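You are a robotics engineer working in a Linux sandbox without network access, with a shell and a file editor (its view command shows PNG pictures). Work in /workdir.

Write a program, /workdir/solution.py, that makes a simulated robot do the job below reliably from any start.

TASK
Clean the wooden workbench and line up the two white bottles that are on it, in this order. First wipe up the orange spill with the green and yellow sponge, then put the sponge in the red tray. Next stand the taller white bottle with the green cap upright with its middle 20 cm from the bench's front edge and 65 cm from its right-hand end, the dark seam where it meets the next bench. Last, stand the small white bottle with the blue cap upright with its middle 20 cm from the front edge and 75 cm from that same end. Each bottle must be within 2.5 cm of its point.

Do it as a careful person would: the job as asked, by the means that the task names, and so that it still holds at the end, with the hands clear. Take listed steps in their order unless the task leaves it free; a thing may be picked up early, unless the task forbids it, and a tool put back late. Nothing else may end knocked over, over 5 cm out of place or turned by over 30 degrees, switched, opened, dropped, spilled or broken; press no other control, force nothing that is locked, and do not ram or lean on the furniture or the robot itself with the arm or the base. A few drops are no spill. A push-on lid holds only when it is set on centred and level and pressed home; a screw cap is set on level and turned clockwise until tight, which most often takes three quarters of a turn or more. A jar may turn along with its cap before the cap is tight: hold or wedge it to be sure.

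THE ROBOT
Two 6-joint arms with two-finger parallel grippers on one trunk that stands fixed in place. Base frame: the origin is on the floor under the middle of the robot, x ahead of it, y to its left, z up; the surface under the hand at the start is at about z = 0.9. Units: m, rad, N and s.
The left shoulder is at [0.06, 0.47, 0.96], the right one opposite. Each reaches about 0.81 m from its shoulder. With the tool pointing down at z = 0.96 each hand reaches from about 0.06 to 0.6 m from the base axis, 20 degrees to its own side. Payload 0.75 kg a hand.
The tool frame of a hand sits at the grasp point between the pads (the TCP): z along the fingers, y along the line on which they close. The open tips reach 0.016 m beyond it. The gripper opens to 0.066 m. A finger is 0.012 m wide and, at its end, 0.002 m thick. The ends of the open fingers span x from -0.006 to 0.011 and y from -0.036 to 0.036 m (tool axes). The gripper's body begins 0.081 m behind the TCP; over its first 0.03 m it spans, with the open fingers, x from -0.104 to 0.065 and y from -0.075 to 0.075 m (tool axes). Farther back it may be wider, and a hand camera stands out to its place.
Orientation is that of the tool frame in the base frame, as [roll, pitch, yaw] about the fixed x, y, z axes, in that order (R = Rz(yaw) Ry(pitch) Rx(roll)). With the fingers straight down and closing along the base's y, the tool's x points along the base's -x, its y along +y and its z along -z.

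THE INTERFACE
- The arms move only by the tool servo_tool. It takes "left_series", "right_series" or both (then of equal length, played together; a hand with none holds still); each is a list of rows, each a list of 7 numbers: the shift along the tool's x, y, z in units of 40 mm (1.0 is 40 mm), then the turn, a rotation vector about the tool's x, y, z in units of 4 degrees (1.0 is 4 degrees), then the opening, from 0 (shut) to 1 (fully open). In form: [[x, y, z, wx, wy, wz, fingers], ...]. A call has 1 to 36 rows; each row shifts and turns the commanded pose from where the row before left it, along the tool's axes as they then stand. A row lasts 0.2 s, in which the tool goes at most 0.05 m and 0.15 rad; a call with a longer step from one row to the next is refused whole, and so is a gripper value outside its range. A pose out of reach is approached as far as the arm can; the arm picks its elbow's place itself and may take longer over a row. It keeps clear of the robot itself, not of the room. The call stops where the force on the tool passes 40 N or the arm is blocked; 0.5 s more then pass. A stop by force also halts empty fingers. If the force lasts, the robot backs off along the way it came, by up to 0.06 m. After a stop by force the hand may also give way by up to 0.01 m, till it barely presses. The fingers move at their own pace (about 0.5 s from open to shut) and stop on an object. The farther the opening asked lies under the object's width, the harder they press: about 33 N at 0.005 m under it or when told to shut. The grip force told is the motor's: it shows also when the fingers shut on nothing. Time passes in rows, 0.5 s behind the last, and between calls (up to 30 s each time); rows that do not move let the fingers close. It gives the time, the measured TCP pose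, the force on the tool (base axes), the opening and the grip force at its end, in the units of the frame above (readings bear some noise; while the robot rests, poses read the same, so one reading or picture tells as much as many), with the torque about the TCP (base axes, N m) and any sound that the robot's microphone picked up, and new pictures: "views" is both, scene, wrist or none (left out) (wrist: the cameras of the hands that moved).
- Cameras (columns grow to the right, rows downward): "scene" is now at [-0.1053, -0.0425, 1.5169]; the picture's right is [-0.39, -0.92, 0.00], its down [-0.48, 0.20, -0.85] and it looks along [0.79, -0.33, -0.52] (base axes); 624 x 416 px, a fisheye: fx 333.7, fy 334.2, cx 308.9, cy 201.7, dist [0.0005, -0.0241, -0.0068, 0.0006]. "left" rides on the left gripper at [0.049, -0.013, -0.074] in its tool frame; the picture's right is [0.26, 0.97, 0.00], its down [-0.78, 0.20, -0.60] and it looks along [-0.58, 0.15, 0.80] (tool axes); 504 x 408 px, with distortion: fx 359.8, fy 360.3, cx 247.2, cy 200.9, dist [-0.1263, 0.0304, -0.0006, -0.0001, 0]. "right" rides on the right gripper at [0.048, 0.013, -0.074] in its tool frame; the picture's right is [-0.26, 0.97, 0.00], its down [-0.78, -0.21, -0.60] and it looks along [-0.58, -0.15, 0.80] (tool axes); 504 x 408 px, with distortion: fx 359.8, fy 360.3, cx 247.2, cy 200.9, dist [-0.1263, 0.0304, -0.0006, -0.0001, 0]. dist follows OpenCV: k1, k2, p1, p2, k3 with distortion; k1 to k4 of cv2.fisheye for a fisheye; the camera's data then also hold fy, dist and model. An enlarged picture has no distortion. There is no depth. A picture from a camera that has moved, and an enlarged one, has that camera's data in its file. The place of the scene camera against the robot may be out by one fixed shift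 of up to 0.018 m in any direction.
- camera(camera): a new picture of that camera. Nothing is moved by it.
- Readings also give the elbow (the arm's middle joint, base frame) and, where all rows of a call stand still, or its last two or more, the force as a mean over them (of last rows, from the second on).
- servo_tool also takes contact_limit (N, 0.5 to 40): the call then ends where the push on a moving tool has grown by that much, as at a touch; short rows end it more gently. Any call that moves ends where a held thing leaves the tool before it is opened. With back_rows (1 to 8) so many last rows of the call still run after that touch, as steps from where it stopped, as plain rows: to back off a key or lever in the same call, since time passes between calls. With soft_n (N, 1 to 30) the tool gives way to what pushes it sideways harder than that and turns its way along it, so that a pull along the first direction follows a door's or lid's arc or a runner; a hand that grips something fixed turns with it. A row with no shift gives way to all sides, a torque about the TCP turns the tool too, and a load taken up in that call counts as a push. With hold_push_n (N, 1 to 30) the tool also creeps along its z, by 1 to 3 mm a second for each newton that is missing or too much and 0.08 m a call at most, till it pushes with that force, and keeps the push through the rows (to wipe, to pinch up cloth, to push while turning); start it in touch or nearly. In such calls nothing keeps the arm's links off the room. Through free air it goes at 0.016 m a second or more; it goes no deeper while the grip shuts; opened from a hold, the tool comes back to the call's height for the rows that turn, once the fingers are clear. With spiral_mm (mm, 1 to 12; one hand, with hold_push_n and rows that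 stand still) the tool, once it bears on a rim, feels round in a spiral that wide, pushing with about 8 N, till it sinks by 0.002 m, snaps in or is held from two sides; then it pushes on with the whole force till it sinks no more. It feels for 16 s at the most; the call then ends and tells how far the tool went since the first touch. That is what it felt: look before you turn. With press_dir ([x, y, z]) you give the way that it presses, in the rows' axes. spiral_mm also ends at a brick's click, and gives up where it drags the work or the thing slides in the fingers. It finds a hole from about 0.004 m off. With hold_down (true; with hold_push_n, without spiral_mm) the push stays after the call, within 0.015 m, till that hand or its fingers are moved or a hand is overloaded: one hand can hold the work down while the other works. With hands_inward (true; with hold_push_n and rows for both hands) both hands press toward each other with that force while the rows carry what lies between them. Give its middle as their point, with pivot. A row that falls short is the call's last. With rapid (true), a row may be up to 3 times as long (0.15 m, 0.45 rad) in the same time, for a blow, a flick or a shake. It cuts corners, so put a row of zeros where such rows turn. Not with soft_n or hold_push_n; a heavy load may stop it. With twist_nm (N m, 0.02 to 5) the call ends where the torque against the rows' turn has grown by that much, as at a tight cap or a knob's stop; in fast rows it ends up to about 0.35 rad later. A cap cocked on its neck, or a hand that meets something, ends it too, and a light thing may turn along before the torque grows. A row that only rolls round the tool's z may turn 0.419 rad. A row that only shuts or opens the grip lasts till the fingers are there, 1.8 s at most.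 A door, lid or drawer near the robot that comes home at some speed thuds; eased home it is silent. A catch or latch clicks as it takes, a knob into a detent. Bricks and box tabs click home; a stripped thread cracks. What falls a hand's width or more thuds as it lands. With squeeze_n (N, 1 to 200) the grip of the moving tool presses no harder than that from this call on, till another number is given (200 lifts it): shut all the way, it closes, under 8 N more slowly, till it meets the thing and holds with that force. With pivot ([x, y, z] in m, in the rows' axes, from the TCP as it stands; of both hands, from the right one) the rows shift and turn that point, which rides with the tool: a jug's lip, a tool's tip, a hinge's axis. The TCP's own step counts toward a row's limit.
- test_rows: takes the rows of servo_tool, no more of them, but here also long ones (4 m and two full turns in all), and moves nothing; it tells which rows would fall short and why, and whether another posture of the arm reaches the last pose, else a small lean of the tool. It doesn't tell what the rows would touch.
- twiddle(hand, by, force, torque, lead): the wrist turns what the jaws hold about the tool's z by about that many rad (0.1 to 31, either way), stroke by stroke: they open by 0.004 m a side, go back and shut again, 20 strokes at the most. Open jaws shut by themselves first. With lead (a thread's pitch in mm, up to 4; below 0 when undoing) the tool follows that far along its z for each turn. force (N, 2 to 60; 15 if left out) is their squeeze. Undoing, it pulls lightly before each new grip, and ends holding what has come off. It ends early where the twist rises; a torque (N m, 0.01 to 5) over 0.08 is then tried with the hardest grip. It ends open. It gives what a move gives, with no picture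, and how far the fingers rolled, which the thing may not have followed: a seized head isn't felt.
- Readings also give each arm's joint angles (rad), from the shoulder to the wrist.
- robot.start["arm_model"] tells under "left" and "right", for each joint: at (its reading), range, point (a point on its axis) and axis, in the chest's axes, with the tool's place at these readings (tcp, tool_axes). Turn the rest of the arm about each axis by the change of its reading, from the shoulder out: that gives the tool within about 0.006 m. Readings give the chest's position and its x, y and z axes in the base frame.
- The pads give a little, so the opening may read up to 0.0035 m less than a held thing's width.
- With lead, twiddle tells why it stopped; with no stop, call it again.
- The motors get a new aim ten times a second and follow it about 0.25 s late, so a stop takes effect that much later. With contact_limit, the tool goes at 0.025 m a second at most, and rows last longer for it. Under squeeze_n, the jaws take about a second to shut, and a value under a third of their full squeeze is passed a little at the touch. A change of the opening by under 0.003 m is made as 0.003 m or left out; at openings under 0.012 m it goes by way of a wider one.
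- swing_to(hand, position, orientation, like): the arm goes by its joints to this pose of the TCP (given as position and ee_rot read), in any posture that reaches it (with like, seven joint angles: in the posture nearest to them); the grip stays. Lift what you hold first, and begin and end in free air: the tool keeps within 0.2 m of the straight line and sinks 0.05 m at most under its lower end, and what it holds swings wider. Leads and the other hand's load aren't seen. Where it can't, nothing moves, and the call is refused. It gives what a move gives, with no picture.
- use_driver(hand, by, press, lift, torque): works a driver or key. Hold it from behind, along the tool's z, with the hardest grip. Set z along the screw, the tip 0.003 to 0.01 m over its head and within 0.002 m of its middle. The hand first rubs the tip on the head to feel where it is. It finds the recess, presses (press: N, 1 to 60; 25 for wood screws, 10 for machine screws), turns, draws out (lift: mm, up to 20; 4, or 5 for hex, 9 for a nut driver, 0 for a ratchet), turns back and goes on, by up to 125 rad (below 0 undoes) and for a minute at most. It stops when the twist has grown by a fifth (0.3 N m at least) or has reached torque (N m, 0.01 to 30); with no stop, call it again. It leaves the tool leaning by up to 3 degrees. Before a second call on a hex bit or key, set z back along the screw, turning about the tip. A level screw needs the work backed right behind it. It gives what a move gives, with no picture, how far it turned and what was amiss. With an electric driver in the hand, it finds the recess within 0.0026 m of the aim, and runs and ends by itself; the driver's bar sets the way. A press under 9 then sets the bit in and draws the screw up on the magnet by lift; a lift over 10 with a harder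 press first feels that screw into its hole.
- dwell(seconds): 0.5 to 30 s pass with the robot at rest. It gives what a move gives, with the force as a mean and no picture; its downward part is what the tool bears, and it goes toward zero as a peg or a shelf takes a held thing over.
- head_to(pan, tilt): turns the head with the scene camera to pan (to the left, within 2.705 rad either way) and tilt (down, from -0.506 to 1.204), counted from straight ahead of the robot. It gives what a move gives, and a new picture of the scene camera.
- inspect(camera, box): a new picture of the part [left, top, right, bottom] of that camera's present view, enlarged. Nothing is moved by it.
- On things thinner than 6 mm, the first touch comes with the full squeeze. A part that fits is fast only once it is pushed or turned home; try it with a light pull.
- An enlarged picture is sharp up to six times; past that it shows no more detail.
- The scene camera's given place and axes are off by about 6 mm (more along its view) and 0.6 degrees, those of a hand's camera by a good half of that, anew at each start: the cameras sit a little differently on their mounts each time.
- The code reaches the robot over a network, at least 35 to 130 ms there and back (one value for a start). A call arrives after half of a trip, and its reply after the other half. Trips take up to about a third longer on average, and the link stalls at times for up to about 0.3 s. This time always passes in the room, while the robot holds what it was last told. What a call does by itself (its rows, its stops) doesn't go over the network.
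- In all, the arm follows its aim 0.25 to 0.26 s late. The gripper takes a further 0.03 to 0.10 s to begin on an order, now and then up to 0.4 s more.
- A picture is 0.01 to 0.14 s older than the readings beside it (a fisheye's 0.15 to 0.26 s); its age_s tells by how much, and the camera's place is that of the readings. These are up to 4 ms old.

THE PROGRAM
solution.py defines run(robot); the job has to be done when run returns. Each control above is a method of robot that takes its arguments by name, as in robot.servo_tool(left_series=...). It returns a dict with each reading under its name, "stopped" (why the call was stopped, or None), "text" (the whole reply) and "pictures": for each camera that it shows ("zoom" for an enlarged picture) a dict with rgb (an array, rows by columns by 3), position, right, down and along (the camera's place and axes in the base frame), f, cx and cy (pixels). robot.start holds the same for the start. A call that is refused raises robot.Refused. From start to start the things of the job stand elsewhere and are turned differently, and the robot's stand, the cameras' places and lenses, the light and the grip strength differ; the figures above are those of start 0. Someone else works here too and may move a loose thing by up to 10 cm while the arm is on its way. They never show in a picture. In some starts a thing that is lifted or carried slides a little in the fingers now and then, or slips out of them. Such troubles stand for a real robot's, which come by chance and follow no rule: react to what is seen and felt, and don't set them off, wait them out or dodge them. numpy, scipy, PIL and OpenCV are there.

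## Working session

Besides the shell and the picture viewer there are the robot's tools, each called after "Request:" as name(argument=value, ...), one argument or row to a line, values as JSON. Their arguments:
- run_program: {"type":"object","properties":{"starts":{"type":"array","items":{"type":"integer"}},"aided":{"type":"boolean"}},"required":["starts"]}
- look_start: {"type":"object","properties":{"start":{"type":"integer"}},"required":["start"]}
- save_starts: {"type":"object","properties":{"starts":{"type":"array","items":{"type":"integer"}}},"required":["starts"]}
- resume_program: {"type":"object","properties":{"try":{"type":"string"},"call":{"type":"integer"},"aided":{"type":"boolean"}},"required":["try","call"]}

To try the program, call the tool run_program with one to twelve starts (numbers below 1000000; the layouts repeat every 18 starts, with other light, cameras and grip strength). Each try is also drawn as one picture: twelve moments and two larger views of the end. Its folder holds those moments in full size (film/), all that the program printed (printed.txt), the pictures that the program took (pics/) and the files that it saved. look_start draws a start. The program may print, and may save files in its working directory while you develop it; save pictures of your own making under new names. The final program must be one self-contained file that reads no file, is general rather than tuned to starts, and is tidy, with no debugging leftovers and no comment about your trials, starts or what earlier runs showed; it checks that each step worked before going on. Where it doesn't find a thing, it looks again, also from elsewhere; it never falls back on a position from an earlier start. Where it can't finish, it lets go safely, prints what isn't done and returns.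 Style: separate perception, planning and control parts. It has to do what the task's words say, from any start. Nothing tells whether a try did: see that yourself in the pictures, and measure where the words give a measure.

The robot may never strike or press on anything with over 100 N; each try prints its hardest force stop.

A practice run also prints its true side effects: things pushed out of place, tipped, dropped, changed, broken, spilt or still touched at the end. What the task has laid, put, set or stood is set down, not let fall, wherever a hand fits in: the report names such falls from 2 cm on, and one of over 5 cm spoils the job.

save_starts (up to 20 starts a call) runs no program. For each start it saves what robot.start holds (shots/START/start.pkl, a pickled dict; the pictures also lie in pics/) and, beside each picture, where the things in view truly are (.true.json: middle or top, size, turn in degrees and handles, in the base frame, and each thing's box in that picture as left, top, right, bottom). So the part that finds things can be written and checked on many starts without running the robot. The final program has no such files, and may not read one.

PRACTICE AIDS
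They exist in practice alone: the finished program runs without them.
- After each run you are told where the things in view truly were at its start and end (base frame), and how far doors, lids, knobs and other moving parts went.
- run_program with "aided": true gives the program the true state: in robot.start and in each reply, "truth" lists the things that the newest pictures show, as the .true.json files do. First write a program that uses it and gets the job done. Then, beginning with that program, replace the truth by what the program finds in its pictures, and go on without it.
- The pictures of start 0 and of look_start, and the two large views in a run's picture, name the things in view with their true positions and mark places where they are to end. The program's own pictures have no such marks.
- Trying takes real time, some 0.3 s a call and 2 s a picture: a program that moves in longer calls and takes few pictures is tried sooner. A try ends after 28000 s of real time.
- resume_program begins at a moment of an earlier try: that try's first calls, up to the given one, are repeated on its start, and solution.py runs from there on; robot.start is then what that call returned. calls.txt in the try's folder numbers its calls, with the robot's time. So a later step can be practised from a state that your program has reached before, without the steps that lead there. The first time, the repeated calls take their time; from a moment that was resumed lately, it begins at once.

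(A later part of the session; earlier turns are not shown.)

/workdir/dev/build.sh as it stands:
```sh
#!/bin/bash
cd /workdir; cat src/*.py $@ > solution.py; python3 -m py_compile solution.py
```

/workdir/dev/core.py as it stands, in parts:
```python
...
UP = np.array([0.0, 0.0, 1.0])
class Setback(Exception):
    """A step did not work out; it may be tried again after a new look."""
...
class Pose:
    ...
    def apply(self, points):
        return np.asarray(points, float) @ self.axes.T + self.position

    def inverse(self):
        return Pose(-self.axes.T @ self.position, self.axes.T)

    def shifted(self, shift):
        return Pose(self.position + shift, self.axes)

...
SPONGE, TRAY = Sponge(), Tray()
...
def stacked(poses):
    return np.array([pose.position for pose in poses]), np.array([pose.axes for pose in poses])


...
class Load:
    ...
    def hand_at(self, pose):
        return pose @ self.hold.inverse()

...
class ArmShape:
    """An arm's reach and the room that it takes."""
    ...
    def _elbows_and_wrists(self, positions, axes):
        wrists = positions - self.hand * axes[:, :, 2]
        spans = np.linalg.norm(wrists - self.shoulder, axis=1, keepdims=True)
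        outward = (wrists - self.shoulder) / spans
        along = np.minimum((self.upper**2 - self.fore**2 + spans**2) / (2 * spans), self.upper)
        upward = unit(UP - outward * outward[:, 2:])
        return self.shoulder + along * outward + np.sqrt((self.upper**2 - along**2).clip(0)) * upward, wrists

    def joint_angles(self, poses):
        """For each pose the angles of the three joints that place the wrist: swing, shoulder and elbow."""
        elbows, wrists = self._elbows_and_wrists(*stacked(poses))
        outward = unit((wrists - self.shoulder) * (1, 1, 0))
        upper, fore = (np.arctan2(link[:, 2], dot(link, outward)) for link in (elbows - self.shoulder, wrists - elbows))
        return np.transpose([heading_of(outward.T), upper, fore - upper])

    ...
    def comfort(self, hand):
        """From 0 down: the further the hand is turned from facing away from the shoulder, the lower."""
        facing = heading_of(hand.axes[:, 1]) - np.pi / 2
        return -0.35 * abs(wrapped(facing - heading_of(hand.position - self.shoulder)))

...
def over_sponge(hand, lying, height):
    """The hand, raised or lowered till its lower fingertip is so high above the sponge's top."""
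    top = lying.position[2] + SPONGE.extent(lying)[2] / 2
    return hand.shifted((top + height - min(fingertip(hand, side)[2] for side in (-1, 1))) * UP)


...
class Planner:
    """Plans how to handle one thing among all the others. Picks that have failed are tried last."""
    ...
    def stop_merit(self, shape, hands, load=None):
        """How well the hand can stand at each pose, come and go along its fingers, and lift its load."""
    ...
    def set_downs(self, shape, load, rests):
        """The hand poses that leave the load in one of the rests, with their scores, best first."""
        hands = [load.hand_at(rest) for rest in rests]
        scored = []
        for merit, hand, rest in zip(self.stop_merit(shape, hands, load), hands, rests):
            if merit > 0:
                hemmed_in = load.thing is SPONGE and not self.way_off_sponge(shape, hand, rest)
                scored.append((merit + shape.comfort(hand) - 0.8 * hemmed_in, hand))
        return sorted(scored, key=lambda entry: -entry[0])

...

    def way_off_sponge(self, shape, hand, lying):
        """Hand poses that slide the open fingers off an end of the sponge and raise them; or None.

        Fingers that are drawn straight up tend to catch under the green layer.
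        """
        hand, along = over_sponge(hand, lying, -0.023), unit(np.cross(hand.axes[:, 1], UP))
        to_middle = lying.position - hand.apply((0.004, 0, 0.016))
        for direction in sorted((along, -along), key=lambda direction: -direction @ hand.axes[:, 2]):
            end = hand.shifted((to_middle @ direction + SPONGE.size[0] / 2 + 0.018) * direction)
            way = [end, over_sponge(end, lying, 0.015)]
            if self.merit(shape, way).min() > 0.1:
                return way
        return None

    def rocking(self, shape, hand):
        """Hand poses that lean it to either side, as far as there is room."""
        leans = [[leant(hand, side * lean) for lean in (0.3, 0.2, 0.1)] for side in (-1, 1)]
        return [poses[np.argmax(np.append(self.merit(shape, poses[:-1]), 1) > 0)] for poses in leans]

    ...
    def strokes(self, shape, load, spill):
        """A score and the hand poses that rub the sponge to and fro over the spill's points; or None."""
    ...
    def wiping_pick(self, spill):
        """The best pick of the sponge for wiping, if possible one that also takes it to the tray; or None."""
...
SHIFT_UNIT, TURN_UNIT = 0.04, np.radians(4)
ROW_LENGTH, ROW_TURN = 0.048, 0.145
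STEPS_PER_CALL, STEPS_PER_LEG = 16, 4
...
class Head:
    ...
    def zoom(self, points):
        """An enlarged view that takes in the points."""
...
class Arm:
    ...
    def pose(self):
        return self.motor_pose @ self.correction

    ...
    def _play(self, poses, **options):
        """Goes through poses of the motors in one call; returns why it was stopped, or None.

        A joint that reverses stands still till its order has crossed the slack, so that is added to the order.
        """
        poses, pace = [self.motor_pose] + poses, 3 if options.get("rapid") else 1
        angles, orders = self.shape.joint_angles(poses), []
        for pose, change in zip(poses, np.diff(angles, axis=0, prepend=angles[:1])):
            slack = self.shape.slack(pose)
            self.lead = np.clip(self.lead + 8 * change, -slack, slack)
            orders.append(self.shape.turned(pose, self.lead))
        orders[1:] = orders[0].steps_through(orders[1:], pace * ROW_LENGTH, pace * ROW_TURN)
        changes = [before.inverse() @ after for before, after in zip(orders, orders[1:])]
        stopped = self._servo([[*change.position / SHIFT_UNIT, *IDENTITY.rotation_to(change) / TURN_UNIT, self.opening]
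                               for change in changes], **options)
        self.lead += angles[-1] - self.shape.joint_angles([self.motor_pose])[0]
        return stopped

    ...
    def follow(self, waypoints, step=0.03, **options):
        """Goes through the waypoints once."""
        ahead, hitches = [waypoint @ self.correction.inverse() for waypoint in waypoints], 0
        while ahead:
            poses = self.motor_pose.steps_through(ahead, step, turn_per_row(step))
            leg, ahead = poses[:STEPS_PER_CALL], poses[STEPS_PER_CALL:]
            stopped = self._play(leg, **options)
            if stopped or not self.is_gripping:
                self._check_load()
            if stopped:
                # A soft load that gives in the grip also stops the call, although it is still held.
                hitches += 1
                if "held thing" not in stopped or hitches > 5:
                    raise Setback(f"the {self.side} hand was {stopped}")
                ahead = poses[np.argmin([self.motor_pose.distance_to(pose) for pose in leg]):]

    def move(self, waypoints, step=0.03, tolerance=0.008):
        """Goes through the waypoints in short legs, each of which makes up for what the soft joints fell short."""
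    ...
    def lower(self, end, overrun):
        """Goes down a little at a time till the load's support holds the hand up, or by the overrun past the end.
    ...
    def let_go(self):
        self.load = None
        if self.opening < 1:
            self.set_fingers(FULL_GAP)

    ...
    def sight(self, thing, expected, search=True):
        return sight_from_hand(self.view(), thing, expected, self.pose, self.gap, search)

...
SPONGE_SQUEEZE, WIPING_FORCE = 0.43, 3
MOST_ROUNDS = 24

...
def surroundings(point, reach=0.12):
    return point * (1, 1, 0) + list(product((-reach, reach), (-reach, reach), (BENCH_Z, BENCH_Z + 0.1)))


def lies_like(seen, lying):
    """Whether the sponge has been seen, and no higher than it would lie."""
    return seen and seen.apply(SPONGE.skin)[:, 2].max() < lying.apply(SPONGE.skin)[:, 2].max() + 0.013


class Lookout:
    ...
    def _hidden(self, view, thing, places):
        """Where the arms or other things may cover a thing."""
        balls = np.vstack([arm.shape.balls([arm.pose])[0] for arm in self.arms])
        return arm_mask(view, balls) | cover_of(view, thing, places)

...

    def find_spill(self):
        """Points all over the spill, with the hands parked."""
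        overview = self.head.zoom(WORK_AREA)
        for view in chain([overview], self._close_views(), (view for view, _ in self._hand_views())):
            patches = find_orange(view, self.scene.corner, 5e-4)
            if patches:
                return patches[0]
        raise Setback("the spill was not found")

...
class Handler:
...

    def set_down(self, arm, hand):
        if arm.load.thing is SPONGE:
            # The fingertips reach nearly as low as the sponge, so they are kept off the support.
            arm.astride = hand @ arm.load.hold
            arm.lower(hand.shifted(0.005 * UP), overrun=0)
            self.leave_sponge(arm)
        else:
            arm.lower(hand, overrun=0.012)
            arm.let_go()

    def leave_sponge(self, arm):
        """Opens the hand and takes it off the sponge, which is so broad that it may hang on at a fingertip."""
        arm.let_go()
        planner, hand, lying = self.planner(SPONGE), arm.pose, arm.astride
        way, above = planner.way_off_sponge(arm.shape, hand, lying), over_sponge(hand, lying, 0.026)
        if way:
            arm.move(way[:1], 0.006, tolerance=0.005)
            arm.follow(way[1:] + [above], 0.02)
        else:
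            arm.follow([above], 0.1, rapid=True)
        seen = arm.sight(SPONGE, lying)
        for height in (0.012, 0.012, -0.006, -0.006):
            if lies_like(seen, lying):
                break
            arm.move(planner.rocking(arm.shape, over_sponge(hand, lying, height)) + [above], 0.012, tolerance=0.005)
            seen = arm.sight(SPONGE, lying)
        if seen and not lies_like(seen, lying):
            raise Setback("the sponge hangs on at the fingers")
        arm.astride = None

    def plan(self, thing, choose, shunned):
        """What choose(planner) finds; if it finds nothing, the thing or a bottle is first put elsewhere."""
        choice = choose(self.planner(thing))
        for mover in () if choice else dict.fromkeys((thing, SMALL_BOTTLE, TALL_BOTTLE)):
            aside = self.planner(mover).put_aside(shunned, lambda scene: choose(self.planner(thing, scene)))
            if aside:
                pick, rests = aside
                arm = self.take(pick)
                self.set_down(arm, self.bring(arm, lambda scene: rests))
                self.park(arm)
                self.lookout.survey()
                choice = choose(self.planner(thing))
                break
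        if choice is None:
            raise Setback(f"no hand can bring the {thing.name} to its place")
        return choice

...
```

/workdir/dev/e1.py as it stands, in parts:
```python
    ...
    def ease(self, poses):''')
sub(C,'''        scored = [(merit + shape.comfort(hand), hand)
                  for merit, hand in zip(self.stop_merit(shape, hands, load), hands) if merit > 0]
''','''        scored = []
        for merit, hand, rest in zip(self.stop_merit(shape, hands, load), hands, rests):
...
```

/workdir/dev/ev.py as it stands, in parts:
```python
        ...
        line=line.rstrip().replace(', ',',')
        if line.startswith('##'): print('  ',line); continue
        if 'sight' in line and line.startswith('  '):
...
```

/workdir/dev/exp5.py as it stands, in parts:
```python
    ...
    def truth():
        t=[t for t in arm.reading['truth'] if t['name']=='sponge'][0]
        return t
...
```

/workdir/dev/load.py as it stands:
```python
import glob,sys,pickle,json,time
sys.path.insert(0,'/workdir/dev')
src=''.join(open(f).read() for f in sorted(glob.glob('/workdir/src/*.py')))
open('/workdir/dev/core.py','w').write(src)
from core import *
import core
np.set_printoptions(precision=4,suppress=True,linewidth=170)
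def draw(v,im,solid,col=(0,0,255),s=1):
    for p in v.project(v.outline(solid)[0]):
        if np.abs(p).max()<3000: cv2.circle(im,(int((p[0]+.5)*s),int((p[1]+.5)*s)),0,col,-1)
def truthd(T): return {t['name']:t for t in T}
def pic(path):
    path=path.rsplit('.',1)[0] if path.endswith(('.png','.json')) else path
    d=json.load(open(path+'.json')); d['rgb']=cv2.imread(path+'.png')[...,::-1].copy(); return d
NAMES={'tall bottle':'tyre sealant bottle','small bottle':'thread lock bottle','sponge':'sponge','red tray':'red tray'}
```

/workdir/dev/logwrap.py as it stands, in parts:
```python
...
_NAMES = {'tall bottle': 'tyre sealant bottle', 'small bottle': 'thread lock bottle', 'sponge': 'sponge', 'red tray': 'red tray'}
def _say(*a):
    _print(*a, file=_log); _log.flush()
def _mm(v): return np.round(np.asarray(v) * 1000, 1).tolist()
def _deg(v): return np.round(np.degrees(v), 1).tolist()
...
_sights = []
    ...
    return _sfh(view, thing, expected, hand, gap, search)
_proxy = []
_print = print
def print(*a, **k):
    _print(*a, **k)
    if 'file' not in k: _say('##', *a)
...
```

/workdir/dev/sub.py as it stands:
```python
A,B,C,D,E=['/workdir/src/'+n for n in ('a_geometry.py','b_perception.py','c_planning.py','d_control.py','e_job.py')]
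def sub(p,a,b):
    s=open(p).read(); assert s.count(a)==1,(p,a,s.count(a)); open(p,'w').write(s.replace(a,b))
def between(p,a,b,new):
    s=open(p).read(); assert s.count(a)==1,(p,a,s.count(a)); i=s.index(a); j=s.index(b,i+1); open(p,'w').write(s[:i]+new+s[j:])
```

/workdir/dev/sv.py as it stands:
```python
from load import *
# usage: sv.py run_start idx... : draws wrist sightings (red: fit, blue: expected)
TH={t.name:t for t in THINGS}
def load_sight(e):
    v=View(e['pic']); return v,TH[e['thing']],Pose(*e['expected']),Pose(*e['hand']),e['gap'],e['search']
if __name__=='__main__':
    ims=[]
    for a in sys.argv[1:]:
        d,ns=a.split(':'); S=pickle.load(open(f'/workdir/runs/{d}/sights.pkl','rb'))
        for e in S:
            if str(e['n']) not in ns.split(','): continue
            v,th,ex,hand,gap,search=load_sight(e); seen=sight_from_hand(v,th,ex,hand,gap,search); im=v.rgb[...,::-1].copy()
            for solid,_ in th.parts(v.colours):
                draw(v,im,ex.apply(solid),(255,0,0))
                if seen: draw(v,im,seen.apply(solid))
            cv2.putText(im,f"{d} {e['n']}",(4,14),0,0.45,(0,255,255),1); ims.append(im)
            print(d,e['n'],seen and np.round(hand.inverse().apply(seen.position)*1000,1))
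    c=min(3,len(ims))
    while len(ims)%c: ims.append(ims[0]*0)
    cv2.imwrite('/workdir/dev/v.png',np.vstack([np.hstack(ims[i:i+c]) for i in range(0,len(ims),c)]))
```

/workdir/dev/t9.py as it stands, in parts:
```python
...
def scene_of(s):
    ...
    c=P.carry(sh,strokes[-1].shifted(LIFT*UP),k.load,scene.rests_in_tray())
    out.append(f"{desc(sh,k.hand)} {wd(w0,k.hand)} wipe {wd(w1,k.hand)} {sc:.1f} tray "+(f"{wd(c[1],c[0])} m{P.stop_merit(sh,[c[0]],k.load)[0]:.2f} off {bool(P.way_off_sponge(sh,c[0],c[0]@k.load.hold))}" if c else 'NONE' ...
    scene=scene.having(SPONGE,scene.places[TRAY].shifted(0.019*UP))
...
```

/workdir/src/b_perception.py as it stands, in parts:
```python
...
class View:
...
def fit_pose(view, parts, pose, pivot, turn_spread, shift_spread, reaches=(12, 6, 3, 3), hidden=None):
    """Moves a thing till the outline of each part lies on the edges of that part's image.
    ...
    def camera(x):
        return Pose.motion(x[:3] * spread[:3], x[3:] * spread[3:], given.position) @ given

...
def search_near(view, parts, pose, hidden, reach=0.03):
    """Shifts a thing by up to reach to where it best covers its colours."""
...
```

```bash
cd /workdir; cat > dev/p.sh <<'E'
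#!/bin/bash
awk -v a=$2 -v b=$3 '$1+0==a{f=1} $1+0==b{f=0} f' /workdir/runs/$1/log.txt | sed 's/ ser / /; s/tool-axes //; s/, /,/g' | if [ -z "$4" ]; then sed 's/ F\[[^]]*\]//'; else cat; fi | cut -c1-175
E
chmod +x dev/p.sh; python3 dev/ev.py 030 | cut -c1-170
```

```text
== 030_start17
   41 ser rub<rub_over r16 | STOP stopped in row 16 (right hand): the force on the tool passed its limit at 40 N (the r
   ## Setback: the right hand was stopped in row 16 (right hand): the force on the tool passed its limit at 40 N (the readings are from after the stop); the commanded pos
   97 ser rub<rub_over r16 | STOP stopped in row 15 (right hand): the force on the tool passed its limit at 40 N (the r
   ## Setback: the right hand was stopped in row 15 (right hand): the force on the tool passed its limit at 40 N (the readings are from after the stop); the commanded pos
   109 ser set_fingers<let_go r2 | spong [0.335,-0.154,0.916] 0.932
   110 ser move<leave_sponge r4 | spong [0.324,-0.16,0.916] 0.932
   sight sponge tool-axes shift [-17.3,1.3,2.2] turn [-1.4,-3.9,6.1] in-tool [18.7,5.1,41.6] corr [6.5,9.8,-8.9] 
   169 ser move<leave_sponge r4 | spong [0.512,-0.267,0.92] 0.936 | red t [0.499,-0.274,0.922] 0
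   170 ser move<leave_sponge r5 | spong [0.507,-0.239,0.92] 0.936 | red t [0.495,-0.246,0.922] 0
   sight sponge tool-axes shift [-24.3,12.8,-14.1] turn [-3.1,0.4,3.1] in-tool [6.5,15.5,36.9] corr [7.8,9.5,-9.5
   sight sponge tool-axes shift [-18.0,15.6,-23.1] turn [-2.7,0.3,3.2] in-tool [11.1,16.6,32.2] corr [7.8,9.5,-9.
   sight sponge tool-axes shift [-24.4,12.8,-14.1] turn [-2.6,0.2,3.0] in-tool [4.5,14.3,39.0] corr [7.8,9.5,-9.5
   sight sponge tool-axes shift [-18.8,12.7,-24.7] turn [-3.2,1.9,0.1] in-tool [11.3,14.2,29.1] corr [7.8,9.5,-9.
   193 ser move<leave_sponge r4 | red t [0.494,-0.243,0.922] 0
   sight sponge tool-axes shift [-34.3,9.8,-7.7] turn [-3.4,2.9,-2.2] in-tool [-4.3,12.0,47.6] corr [7.8,9.5,-9.5
   ## Setback: the sponge hangs on at the fingers.
   200 ser move<leave_sponge r5 | spong [0.505,-0.221,0.92] 0.936 | red t [0.492,-0.237,0.922] 0
   202 ser leave_sponge<clear_hands r6 | spong [0.514,-0.267,0.957] 0.974 | red t [0.496,-0.24,0.922] 0
   sight sponge NONE
   204 ser move<leave_sponge r4 | spong [0.513,-0.256,0.92] 0.936
   sight sponge tool-axes shift [-27.6,1.3,8.8] turn [4.0,0.1,8.2] in-tool [2.0,4.7,64.1] corr [7.8,9.5,-9.5] [-3
   ## The job is done.
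== 030_start37
   82 ser leave_sponge<set_down r5 | red t [0.45,-0.179,0.922] 0
   sight sponge tool-axes shift [-1.3,1.2,8.2] turn [-0.7,3.9,-0.0] in-tool [33.2,0.3,58.1] corr [8.4,-6.2,-5.4] 
   ## The job is done.
== 030_start38
   40 ser rub<rub_over r16 | F[-23.5,-27.9,6.6]
   56 ser move<leave_sponge r4 | red t [0.455,-0.282,0.922] 0
   ## The job is done.
== 030_start39
   sight tall bottle tool-axes shift [-15.9,0.3,-12.2] turn [-0.6,-3.2,0.2] in-tool [32.3,-0.3,113.5] corr [0.0,0
   82 ser move<bring l4 | tall  [0.471,0.046,0.989] 6
   83 ser move<bring l4 | tall  [0.441,-0.024,0.993] 8
   84 ser move<bring l4 | tall  [0.408,-0.098,1.002] 10
   85 ser move<bring l1 | tall  [0.406,-0.097,0.997] 10
   87 ser lower<set_down l1 | tall  [0.404,-0.094,0.983] 9
   88 ser lower<set_down l3 | tall  [0.405,-0.094,0.979] 10
   89 ser lower<set_down l3 | tall  [0.406,-0.094,0.974] 10
   90 ser lower<set_down l3 | tall  [0.404,-0.094,0.97] 10
   91 ser set_fingers<let_go l2 | tall  [0.417,-0.1,0.965] 0
   147 ser move<bring l4 | small [0.412,0.008,1.001] 7
   148 ser move<bring l2 | small [0.411,0.009,0.978] 6
   149 ins zoom<notice_moves | small [0.411,0.009,0.977] 6
   150 ser lower<set_down l2 | small [0.407,0.008,0.961] 5
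   151 ser lower<set_down l3 | small [0.407,0.01,0.948] 5
   sight small bottle tool-axes shift [-7.6,-1.1,-1.2] turn [-0.1,-4.4,0.4] in-tool [16.5,-2.6,87.5] corr [-6.7,-
   ## The job is done.
== 030_start40
   85 ser move<bring l4 | tall  [0.432,-0.058,0.988] 6
   86 ser move<bring l3 | tall  [0.416,-0.094,0.988] 7
   88 ser lower<set_down l2 | tall  [0.415,-0.093,0.977] 7
   89 ser lower<set_down l3 | tall  [0.416,-0.091,0.971] 6
   90 ser lower<set_down l3 | tall  [0.417,-0.091,0.967] 7
   91 ser lower<set_down l3 | tall  [0.417,-0.092,0.967] 6
   92 ser set_fingers<let_go l2 | tall  [0.42,-0.105,0.965] 0
   ## The job is done.
== 030_start41
   28 ser move<straddle r3 | red t [0.475,-0.355,0.922] 0
   sight tall bottle tool-axes shift [-7.4,3.7,8.2] turn [0.5,-3.3,1.6] in-tool [46.0,3.7,100.1] corr [0.3,10.1,-
   ## The job is done.
```

```bash
cd /workdir; dev/p.sh 030_start17 36 43 F; echo; dev/p.sh 030_start17 150 174;  cd dev; python3 sv.py 030_start17:173,179,205
```

```text
36 move<rub_over r5 t49 p[0.487,-0.117,0.942] F[-18.2,-11.5,-4.3] g0.030/10.5 | spong [0.481,-0.117,0.936] 0.954
37 move<rub_over r1 t50 p[0.487,-0.116,0.943] F[18.3,12.8,-0.4] g0.030/11.0 | spong [0.481,-0.115,0.936] 0.955
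38 ins zoom<notice_moves
39 rub_over<wipe r3 t51 p[0.487,-0.115,0.926] F[4.7,2.5,7.4] g0.030/10.8 | spong [0.481,-0.114,0.92] 0.938
40 rub<rub_over r16 t55 p[0.506,-0.074,0.916] F[-20.6,-14.0,6.8] g0.030/11.4 | spong [0.498,-0.075,0.916] 0.933
41 rub<rub_over r16 t59 p[0.456,-0.073,0.915] F[11.5,10.3,3.9] g0.030/11.7 STOP stopped in row 16 (right hand): the force on the tool passed its limit at 40 N (the readings ar
42 set_fingers<rub r2 t60 p[0.456,-0.073,0.915] F[11.6,9.6,4.5] g0.030/11.3
## Setback: the right hand was stopped in row 16 (right hand): the force on the tool passed its limit at 40 N (the readings are from after the stop); the commanded pose is now

150 move<rub_over r1 t210 p[0.498,-0.115,0.94] g0.030/10.4 | spong [0.492,-0.115,0.932] 0.953
151 ins zoom<notice_moves | spong [0.492,-0.115,0.933] 0.953
152 rub_over<wipe r3 t211 p[0.498,-0.114,0.927] g0.030/10.6 | spong [0.492,-0.114,0.919] 0.94
153 rub<rub_over r16 t215 p[0.516,-0.07,0.915] g0.030/12.7 | spong [0.506,-0.071,0.915] 0.933
154 rub<rub_over r16 t219 p[0.49,-0.057,0.915] g0.030/12.5 | spong [0.48,-0.057,0.915] 0.933
155 rub<rub_over r10 t221 p[0.492,-0.095,0.916] g0.030/10.9 | spong [0.485,-0.096,0.916] 0.934
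156 rise<rub_over r2 t222 p[0.479,-0.085,0.92] g0.030/11.2 | spong [0.473,-0.085,0.917] 0.935
157 rise<rub_over r2 t223 p[0.479,-0.084,0.93] g0.030/10.8 | spong [0.472,-0.082,0.923] 0.943
158 move<bring r4 t225 p[0.478,-0.082,1.001] g0.030/10.0 | spong [0.471,-0.081,0.994] 1.014
159 move<bring r4 t227 p[0.489,-0.133,1.022] g0.030/10.0 | spong [0.484,-0.133,1.014] 1.035
160 move<bring r4 t228 p[0.502,-0.199,1.022] g0.030/10.5 | spong [0.5,-0.202,1.012] 1.033
161 move<bring r4 t230 p[0.513,-0.266,1.021] g0.030/10.7 | spong [0.513,-0.27,1.009] 1.03
162 move<bring r3 t231 p[0.514,-0.285,0.99] g0.030/10.5 | spong [0.515,-0.29,0.978] 0.999
163 ins zoom<notice_moves | spong [0.515,-0.29,0.978] 0.998
164 ins zoom<find_residue | spong [0.515,-0.29,0.977] 0.998
165 lower<set_down r7 t233 p[0.516,-0.284,0.94] g0.030/10.4 | spong [0.517,-0.29,0.928] 0.949
166 lower<set_down r3 t234 p[0.516,-0.282,0.933] g0.030/10.8 | spong [0.517,-0.288,0.922] 0.942
167 lower<set_down r3 t236 p[0.516,-0.282,0.928] g0.030/12.1 | spong [0.517,-0.287,0.92] 0.938
168 set_fingers<let_go r2 t237 p[0.516,-0.281,0.926] g0.065/0.2 | spong [0.517,-0.287,0.92] 0.936
169 move<leave_sponge r4 t238 p[0.511,-0.261,0.926] g0.066/0.0 | spong [0.512,-0.267,0.92] 0.936 | red t [0.499,-0.274,0.922] 0
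170 move<leave_sponge r5 t240 p[0.506,-0.233,0.925] g0.066/0.1 | spong [0.507,-0.239,0.92] 0.936 | red t [0.495,-0.246,0.922] 0
171 move<leave_sponge r2 t241 p[0.506,-0.222,0.93] g0.066/0.2 | spong [0.508,-0.238,0.92] 0.936 | red t [0.495,-0.245,0.922] 0
172 leave_sponge<set_down r5 t243 p[0.517,-0.278,0.974] g0.066/0.0
173 cam view<sight
    sight sponge shift [-24.3,12.8,-14.1] turn [-3.1,0.4,3.1] in-tool [6.5,15.5,36.9] corr [7.8,9.5,-9.5] [-3.1,-1.3,0.4]
030_start17 173 [ 6.5 15.5 36.9]
030_start17 179 [11.1 16.6 32.2]
```

View /workdir/dev/v.png

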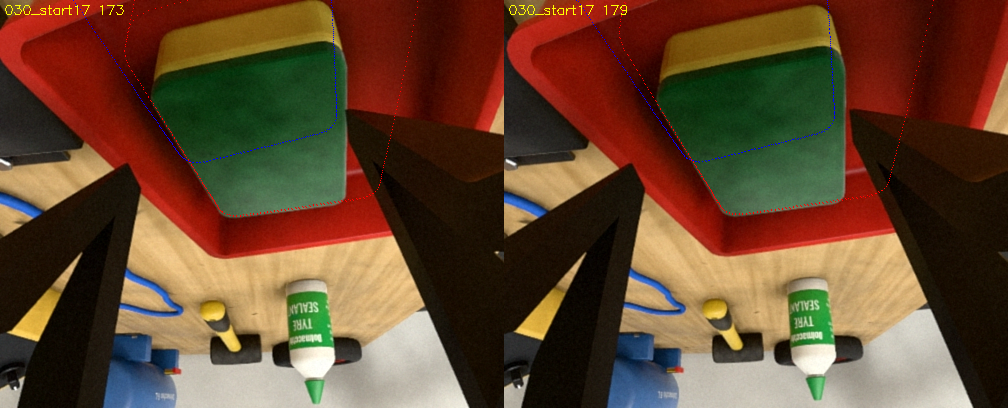

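```bash
cd /workdir/dev; python3 - <<'E'
from load import *
S=pickle.load(open('/workdir/runs/030_start39/sights.pkl','rb'))
print([s['truth'] for s in S if s['thing']=='tall bottle'][0])
import os; os.chdir('/workdir')
from t9 import scene_of
for s in (17,2,1,13):
    st,scene,spill=scene_of(s); shapes=[ArmShape(st,side) for side in ('left','right')]
    P=Planner(scene,shapes,SPONGE); k=P.wiping_pick(spill); sh=k.shape; sc,strokes=P.strokes(sh,k.load,spill)
    e,w=sh._elbows_and_wrists(*stacked(strokes)); print(s,sh.upper+sh.fore,np.linalg.norm(w-sh.shoulder,axis=1).round(3))
E
./p.sh 030_start39 76 93; grep -c . /workdir/runs/030_start39/log.txt; grep survey\  /workdir/runs/030_start39/log.txt | grep tall | cut -c1-150
```

```text
{'name': 'tyre sealant bottle', 'centre': [0.433, 0.192, 0.965], 'size': [0.048, 0.048, 0.13], 'yaw': 91.0, 'tilt': 0, 'foot_top_z': [0.9, 1.03]}
17 0.6058343614235373 [0.515 0.518 0.497 0.493 0.473 0.476 0.518 0.515 0.473 0.473 0.515 0.494]
2 0.6058130154484048 [0.574 0.579 0.558 0.553 0.532 0.537 0.579 0.576 0.534 0.532 0.574 0.555]
1 0.6058068601278892 [0.542 0.539 0.56  0.563 0.584 0.581 0.539 0.539 0.582 0.584 0.542 0.561]
13 0.6058291031157736 [0.476 0.482 0.502 0.497 0.518 0.523 0.482 0.478 0.52  0.518 0.476 0.499]
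76 move<reach_for l2 t96 p[0.456,0.226,1.019] g0.066/0.0
77 cam view<sight
    sight tall bottle shift [-1.0,0.7,0.2] turn [-0.2,-0.6,-0.3] in-tool [46.2,3.3,98.1] corr [9.7,1.0,14.2] [0.6,3.2,-0.2]
78 reach_for<take l5 t98 p[0.439,0.193,0.988] g0.066/0.1
79 set_fingers<grip l2 t100 p[0.439,0.193,0.987] g0.045/32.9 | tall  [0.432,0.193,0.965] 0
80 rise<take l2 t101 p[0.44,0.192,1.005] g0.045/33.0 | tall  [0.434,0.192,0.982] 1
81 move<bring l4 t102 p[0.456,0.123,1.009] g0.045/33.4 | tall  [0.448,0.12,0.987] 3
82 move<bring l4 t104 p[0.48,0.051,1.008] g0.045/32.6 | tall  [0.471,0.046,0.989] 6
83 move<bring l4 t105 p[0.452,-0.016,1.004] g0.045/32.7 | tall  [0.441,-0.024,0.993] 8
84 move<bring l4 t106 p[0.421,-0.086,1.006] g0.045/32.4 | tall  [0.408,-0.098,1.002] 10
85 move<bring l1 t107 p[0.419,-0.086,1.001] g0.045/32.3 | tall  [0.406,-0.097,0.997] 10
86 ins zoom<notice_moves
87 lower<set_down l1 t108 p[0.417,-0.082,0.988] g0.045/33.2 | tall  [0.404,-0.094,0.983] 9
88 lower<set_down l3 t109 p[0.419,-0.082,0.983] g0.045/33.0 | tall  [0.405,-0.094,0.979] 10
89 lower<set_down l3 t111 p[0.42,-0.082,0.979] g0.045/32.6 | tall  [0.406,-0.094,0.974] 10
90 lower<set_down l3 t112 p[0.418,-0.081,0.975] g0.045/33.1 | tall  [0.404,-0.094,0.97] 10
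91 set_fingers<let_go l2 t113 p[0.418,-0.082,0.975] g0.066/0.1 | tall  [0.417,-0.1,0.965] 0
92 park<clear_hands l6 t115 p[0.384,-0.036,1.031] g0.066/0.0
207
    survey {'small': ([0.37, 0.183], 0), 'tall ': ([0.438, 0.19], 0), 'red t': ([0.451, -0.34], 0), 'spong': ([0.274, -0.163], 0)} corner [0.2199, -0.
    survey {'small': ([0.37, 0.183], 0), 'tall ': ([0.438, 0.19], 0), 'red t': ([0.451, -0.34], 0), 'spong': ([0.457, -0.343], 0)} corner [0.2199, -0.
    survey {'small': ([0.37, 0.183], 0), 'tall ': ([0.42, -0.104], 0), 'red t': ([0.451, -0.34], 0), 'spong': ([0.457, -0.343], 0)} corner [0.2199, -0
    survey {'small': ([0.37, 0.183], 0), 'tall ': ([0.419, -0.086], 0), 'red t': ([0.451, -0.34], 0), 'spong': ([0.457, -0.343], 0)} corner [0.2199, -
    survey {'small': ([0.415, 0.004], 0), 'tall ': ([0.419, -0.086], 0), 'red t': ([0.451, -0.34], 0), 'spong': ([0.457, -0.343], 0)} corner [0.2199, 
    survey {'small': ([0.422, 0.012], 0), 'tall ': ([0.42, -0.085], 0), 'red t': ([0.451, -0.34], 0), 'spong': ([0.457, -0.343], 0)} corner [0.2199, -
```

```bash
cd /workdir; cat runs/*/log.txt | grep -o "STOP .*" | sed 's/ | .*//; s/[0-9.]\+/N/g; s/left\|right/S/g' | sort | uniq -c | sort -rn | cut -c1-330; grep -h "STOP" runs/*/log.txt | grep -v "held thing" | sed 's/STOP.*//' | cut -c1-120 | tail -24
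```

```text
     46 STOP stopped in row N (S hand): the held thing S the tool; the commanded pose is now the measured one
      9 STOP stopped in row N (S hand): the force on the tool passed its limit at N N (the readings are from after the stop); the commanded pose is now the measured one
      2 STOP stopped in row N (S hand): the force on the tool changed by as much as was asked; the commanded pose now lies on the row's line, as far along as the tool got
46 servo lower<put<wipe r13 t67 p[0.452, -0.351, 0.981] F[-6.7, -2.5, -6.4] g0.041/6.2 
47 servo lower<put<wipe r12 t68 p[0.452, -0.351, 0.98] F[-6.5, -2.7, -4.9] g0.041/6.0 
719 ser park<clear_hands r3 t852 p[0.331, -0.076, 1.076] F[13.2, 13.3, 8.9] g0.066/0.0 
805 ser park<clear_hands r3 t956 p[0.324, -0.106, 1.091] F[-12.3, -10.9, -10.5] g0.066/0.1 
989 ser survey<look r13 t1179 p[0.411, -0.148, 1.151] F[-12.4, -11.5, -19.2] g0.066/0.1 
142 ser move<straddle r4 t172 p[0.528, -0.34, 0.967] F[3.6, 1.2, 3.0] g0.065/0.0 
74 ser servo<leave r2 t80 p[0.368, -0.105, 0.924] F[13.5, 14.0, 2.7] g0.066/0.0 
571 ser servo<leave r2 t606 p[0.377, -0.074, 0.924] F[12.9, 15.8, 3.5] g0.066/0.0 
553 ser servo<leave r2 t610 p[0.361, -0.125, 0.918] F[11.3, 13.1, 2.7] g0.066/0.1 
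41 ser rub<rub_over r16 t59 p[0.456, -0.073, 0.915] F[11.5, 10.3, 3.9] g0.030/11.7 
97 ser rub<rub_over r16 t137 p[0.467, -0.07, 0.915] F[10.8, 11.5, 4.6] g0.030/11.7 
```

```bash
cd /workdir/dev; cat > e2.py <<'E'
from sub import *
between(C,'    def way_off_sponge(','    def rocking(','')
sub(C,'''        scored = []
        for merit, hand, rest in zip(self.stop_merit(shape, hands, load), hands, rests):
            if merit > 0:
                hemmed_in = load.thing is SPONGE and not self.way_off_sponge(shape, hand, rest)
                scored.append((merit + shape.comfort(hand) - 0.8 * hemmed_in, hand))
''','''        scored = [(merit + shape.comfort(hand), hand)
                  for merit, hand in zip(self.stop_merit(shape, hands, load), hands) if merit > 0]
''')
sub(D,'''        poses, pace = [self.motor_pose] + poses, 3 if options.get("rapid") else 1
''','''        poses = [self.motor_pose] + poses
''')
sub(D,'pace * ROW_LENGTH, pace * ROW_TURN','ROW_LENGTH, ROW_TURN')
sub(D,'''        self.lead += angles[-1] - self.shape.joint_angles([self.motor_pose])[0]
''','''        # A stop takes the orders back to where the joints are.
        self.lead = np.zeros(3) if stopped else self.lead + angles[-1] - self.shape.joint_angles([self.motor_pose])[0]
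''')
between(D,'''                # A soft load that gives''','''                ahead = poses[np.argmin''','''                # A soft load that gives in the grip, or the joints' friction, can stop a call in free air.
                hitches, step = hitches + (1 if "held thing" in stopped else 2), 0.7 * step
                if hitches > 4:
                    raise Setback(f"the {self.side} hand was {stopped}")
''')
between(E,'    def set_down(self, arm, hand):','    def plan(self','''    def set_down(self, arm, hand):
        rest = hand @ arm.load.hold
        if arm.load.thing is SPONGE:
            # The fingertips reach nearly as low as the sponge, so they are kept off the support.
            arm.astride = rest
            arm.lower(hand.shifted(0.007 * UP), overrun=0)
            self.leave_sponge(arm)
            return
        seen = self.lookout.sight_bottle_held_by(arm)
        if seen:
            arm.load = replace(arm.load, hold=arm.pose.inverse() @ seen)
            hand = arm.load.hand_at(rest)
            arm.move([hand.shifted(0.015 * UP)], 0.01, tolerance=0.005)
        arm.lower(hand, overrun=0.012)
        arm.let_go()

    def leave_sponge(self, arm):
        """Opens and raises the hand. The sponge is so broad that it may hang on at a fingertip, so the hand
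        rocks just above it till its camera sees the sponge stay behind.
        """
        arm.let_go()
        planner, hand, lying = self.planner(SPONGE), arm.pose, arm.astride
        for height in ROCKING_HEIGHTS:
            upright = over_sponge(hand, lying, height)
            arm.follow([upright], 0.02)
            arm.move(planner.rocking(arm.shape, upright) + [over_sponge(hand, lying, 0.026)], 0.012, tolerance=0.005)
            if lies_like(arm.sight(SPONGE, lying), lying):
                break
        arm.astride = None

''')
sub(E,'MOST_ROUNDS = 24','ROCKING_HEIGHTS = (0.012, 0.012, -0.004, 0.012, -0.004, 0.012)\nMOST_ROUNDS = 24')
sub(E,'''    def find_spill(self):''','''    def sight_bottle_held_by(self, arm):
        """The pose in which the head sees a held bottle, or None."""
        bottle, expected = arm.load.thing, arm.pose @ arm.load.hold
        view = self.head.zoom(surroundings(expected.position))
        return sight_held_bottle(view, bottle, expected, self._hidden(view, bottle, self.scene.places))

    def find_spill(self):''')
s=open(B).read()
s+='''

def sight_held_bottle(view, bottle, expected, hidden):
    """Where the head sees a held bottle that should be near the expected pose, or None."""
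    parts = bottle.parts(view.colours)
    guess = search_near(view, parts, expected, hidden)
    seen, support = fit_pose(view, parts, guess, guess.apply(bottle.grip_height * UP), (0.1, 0.1, 1e-4),
                             (0.012, 0.012, 0.004), (24, 16, 8, 4, 3), hidden)
    return seen if support > 0.6 else None
'''
open(B,'w').write(s)
sub('logwrap.py','''_proxy = []''','''_shb = sight_held_bottle
def sight_held_bottle(view, bottle, expected, hidden):
    t = lambda p: (p.position, p.axes)
    tr = _proxy[0].truth.get(_NAMES[bottle.name])
    _sights.append(dict(n=_proxy[0].n, pic=dict(rgb=view.rgb, position=view.camera.position, right=view.camera.axes[:, 0], down=view.camera.axes[:, 1], along=view.camera.axes[:, 2], f=view.focal[0], fy=view.focal[1], cx=view.centre[0], cy=view.centre[1], model=view.lens, dist=view.distortion), thing='held ' + bottle.name, expected=t(expected), hidden=hidden, truth=tr, search=True))
    seen = _shb(view, bottle, expected, hidden); mid = bottle.height / 2 * UP
    _say('    held', bottle.name, 'NONE' if seen is None else f'shift {_mm(seen.apply(mid) - expected.apply(mid))} lean {_deg(seen.axes[:2, 2])} err {tr and _mm(seen.apply(mid) - tr["centre"])} true tilt {tr and tr["tilt"]}')
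    return seen
_proxy = []''')
sub('t9.py',''' off {bool(P.way_off_sponge(sh,c[0],c[0]@k.load.hold))}''','')
sub('ev.py',"""        if line.startswith('##'):""","""        if line.startswith(('##','    held')):""")
E
python3 e2.py; cd ..; dev/build.sh dev/logwrap.py
```

```text
(no output)
```

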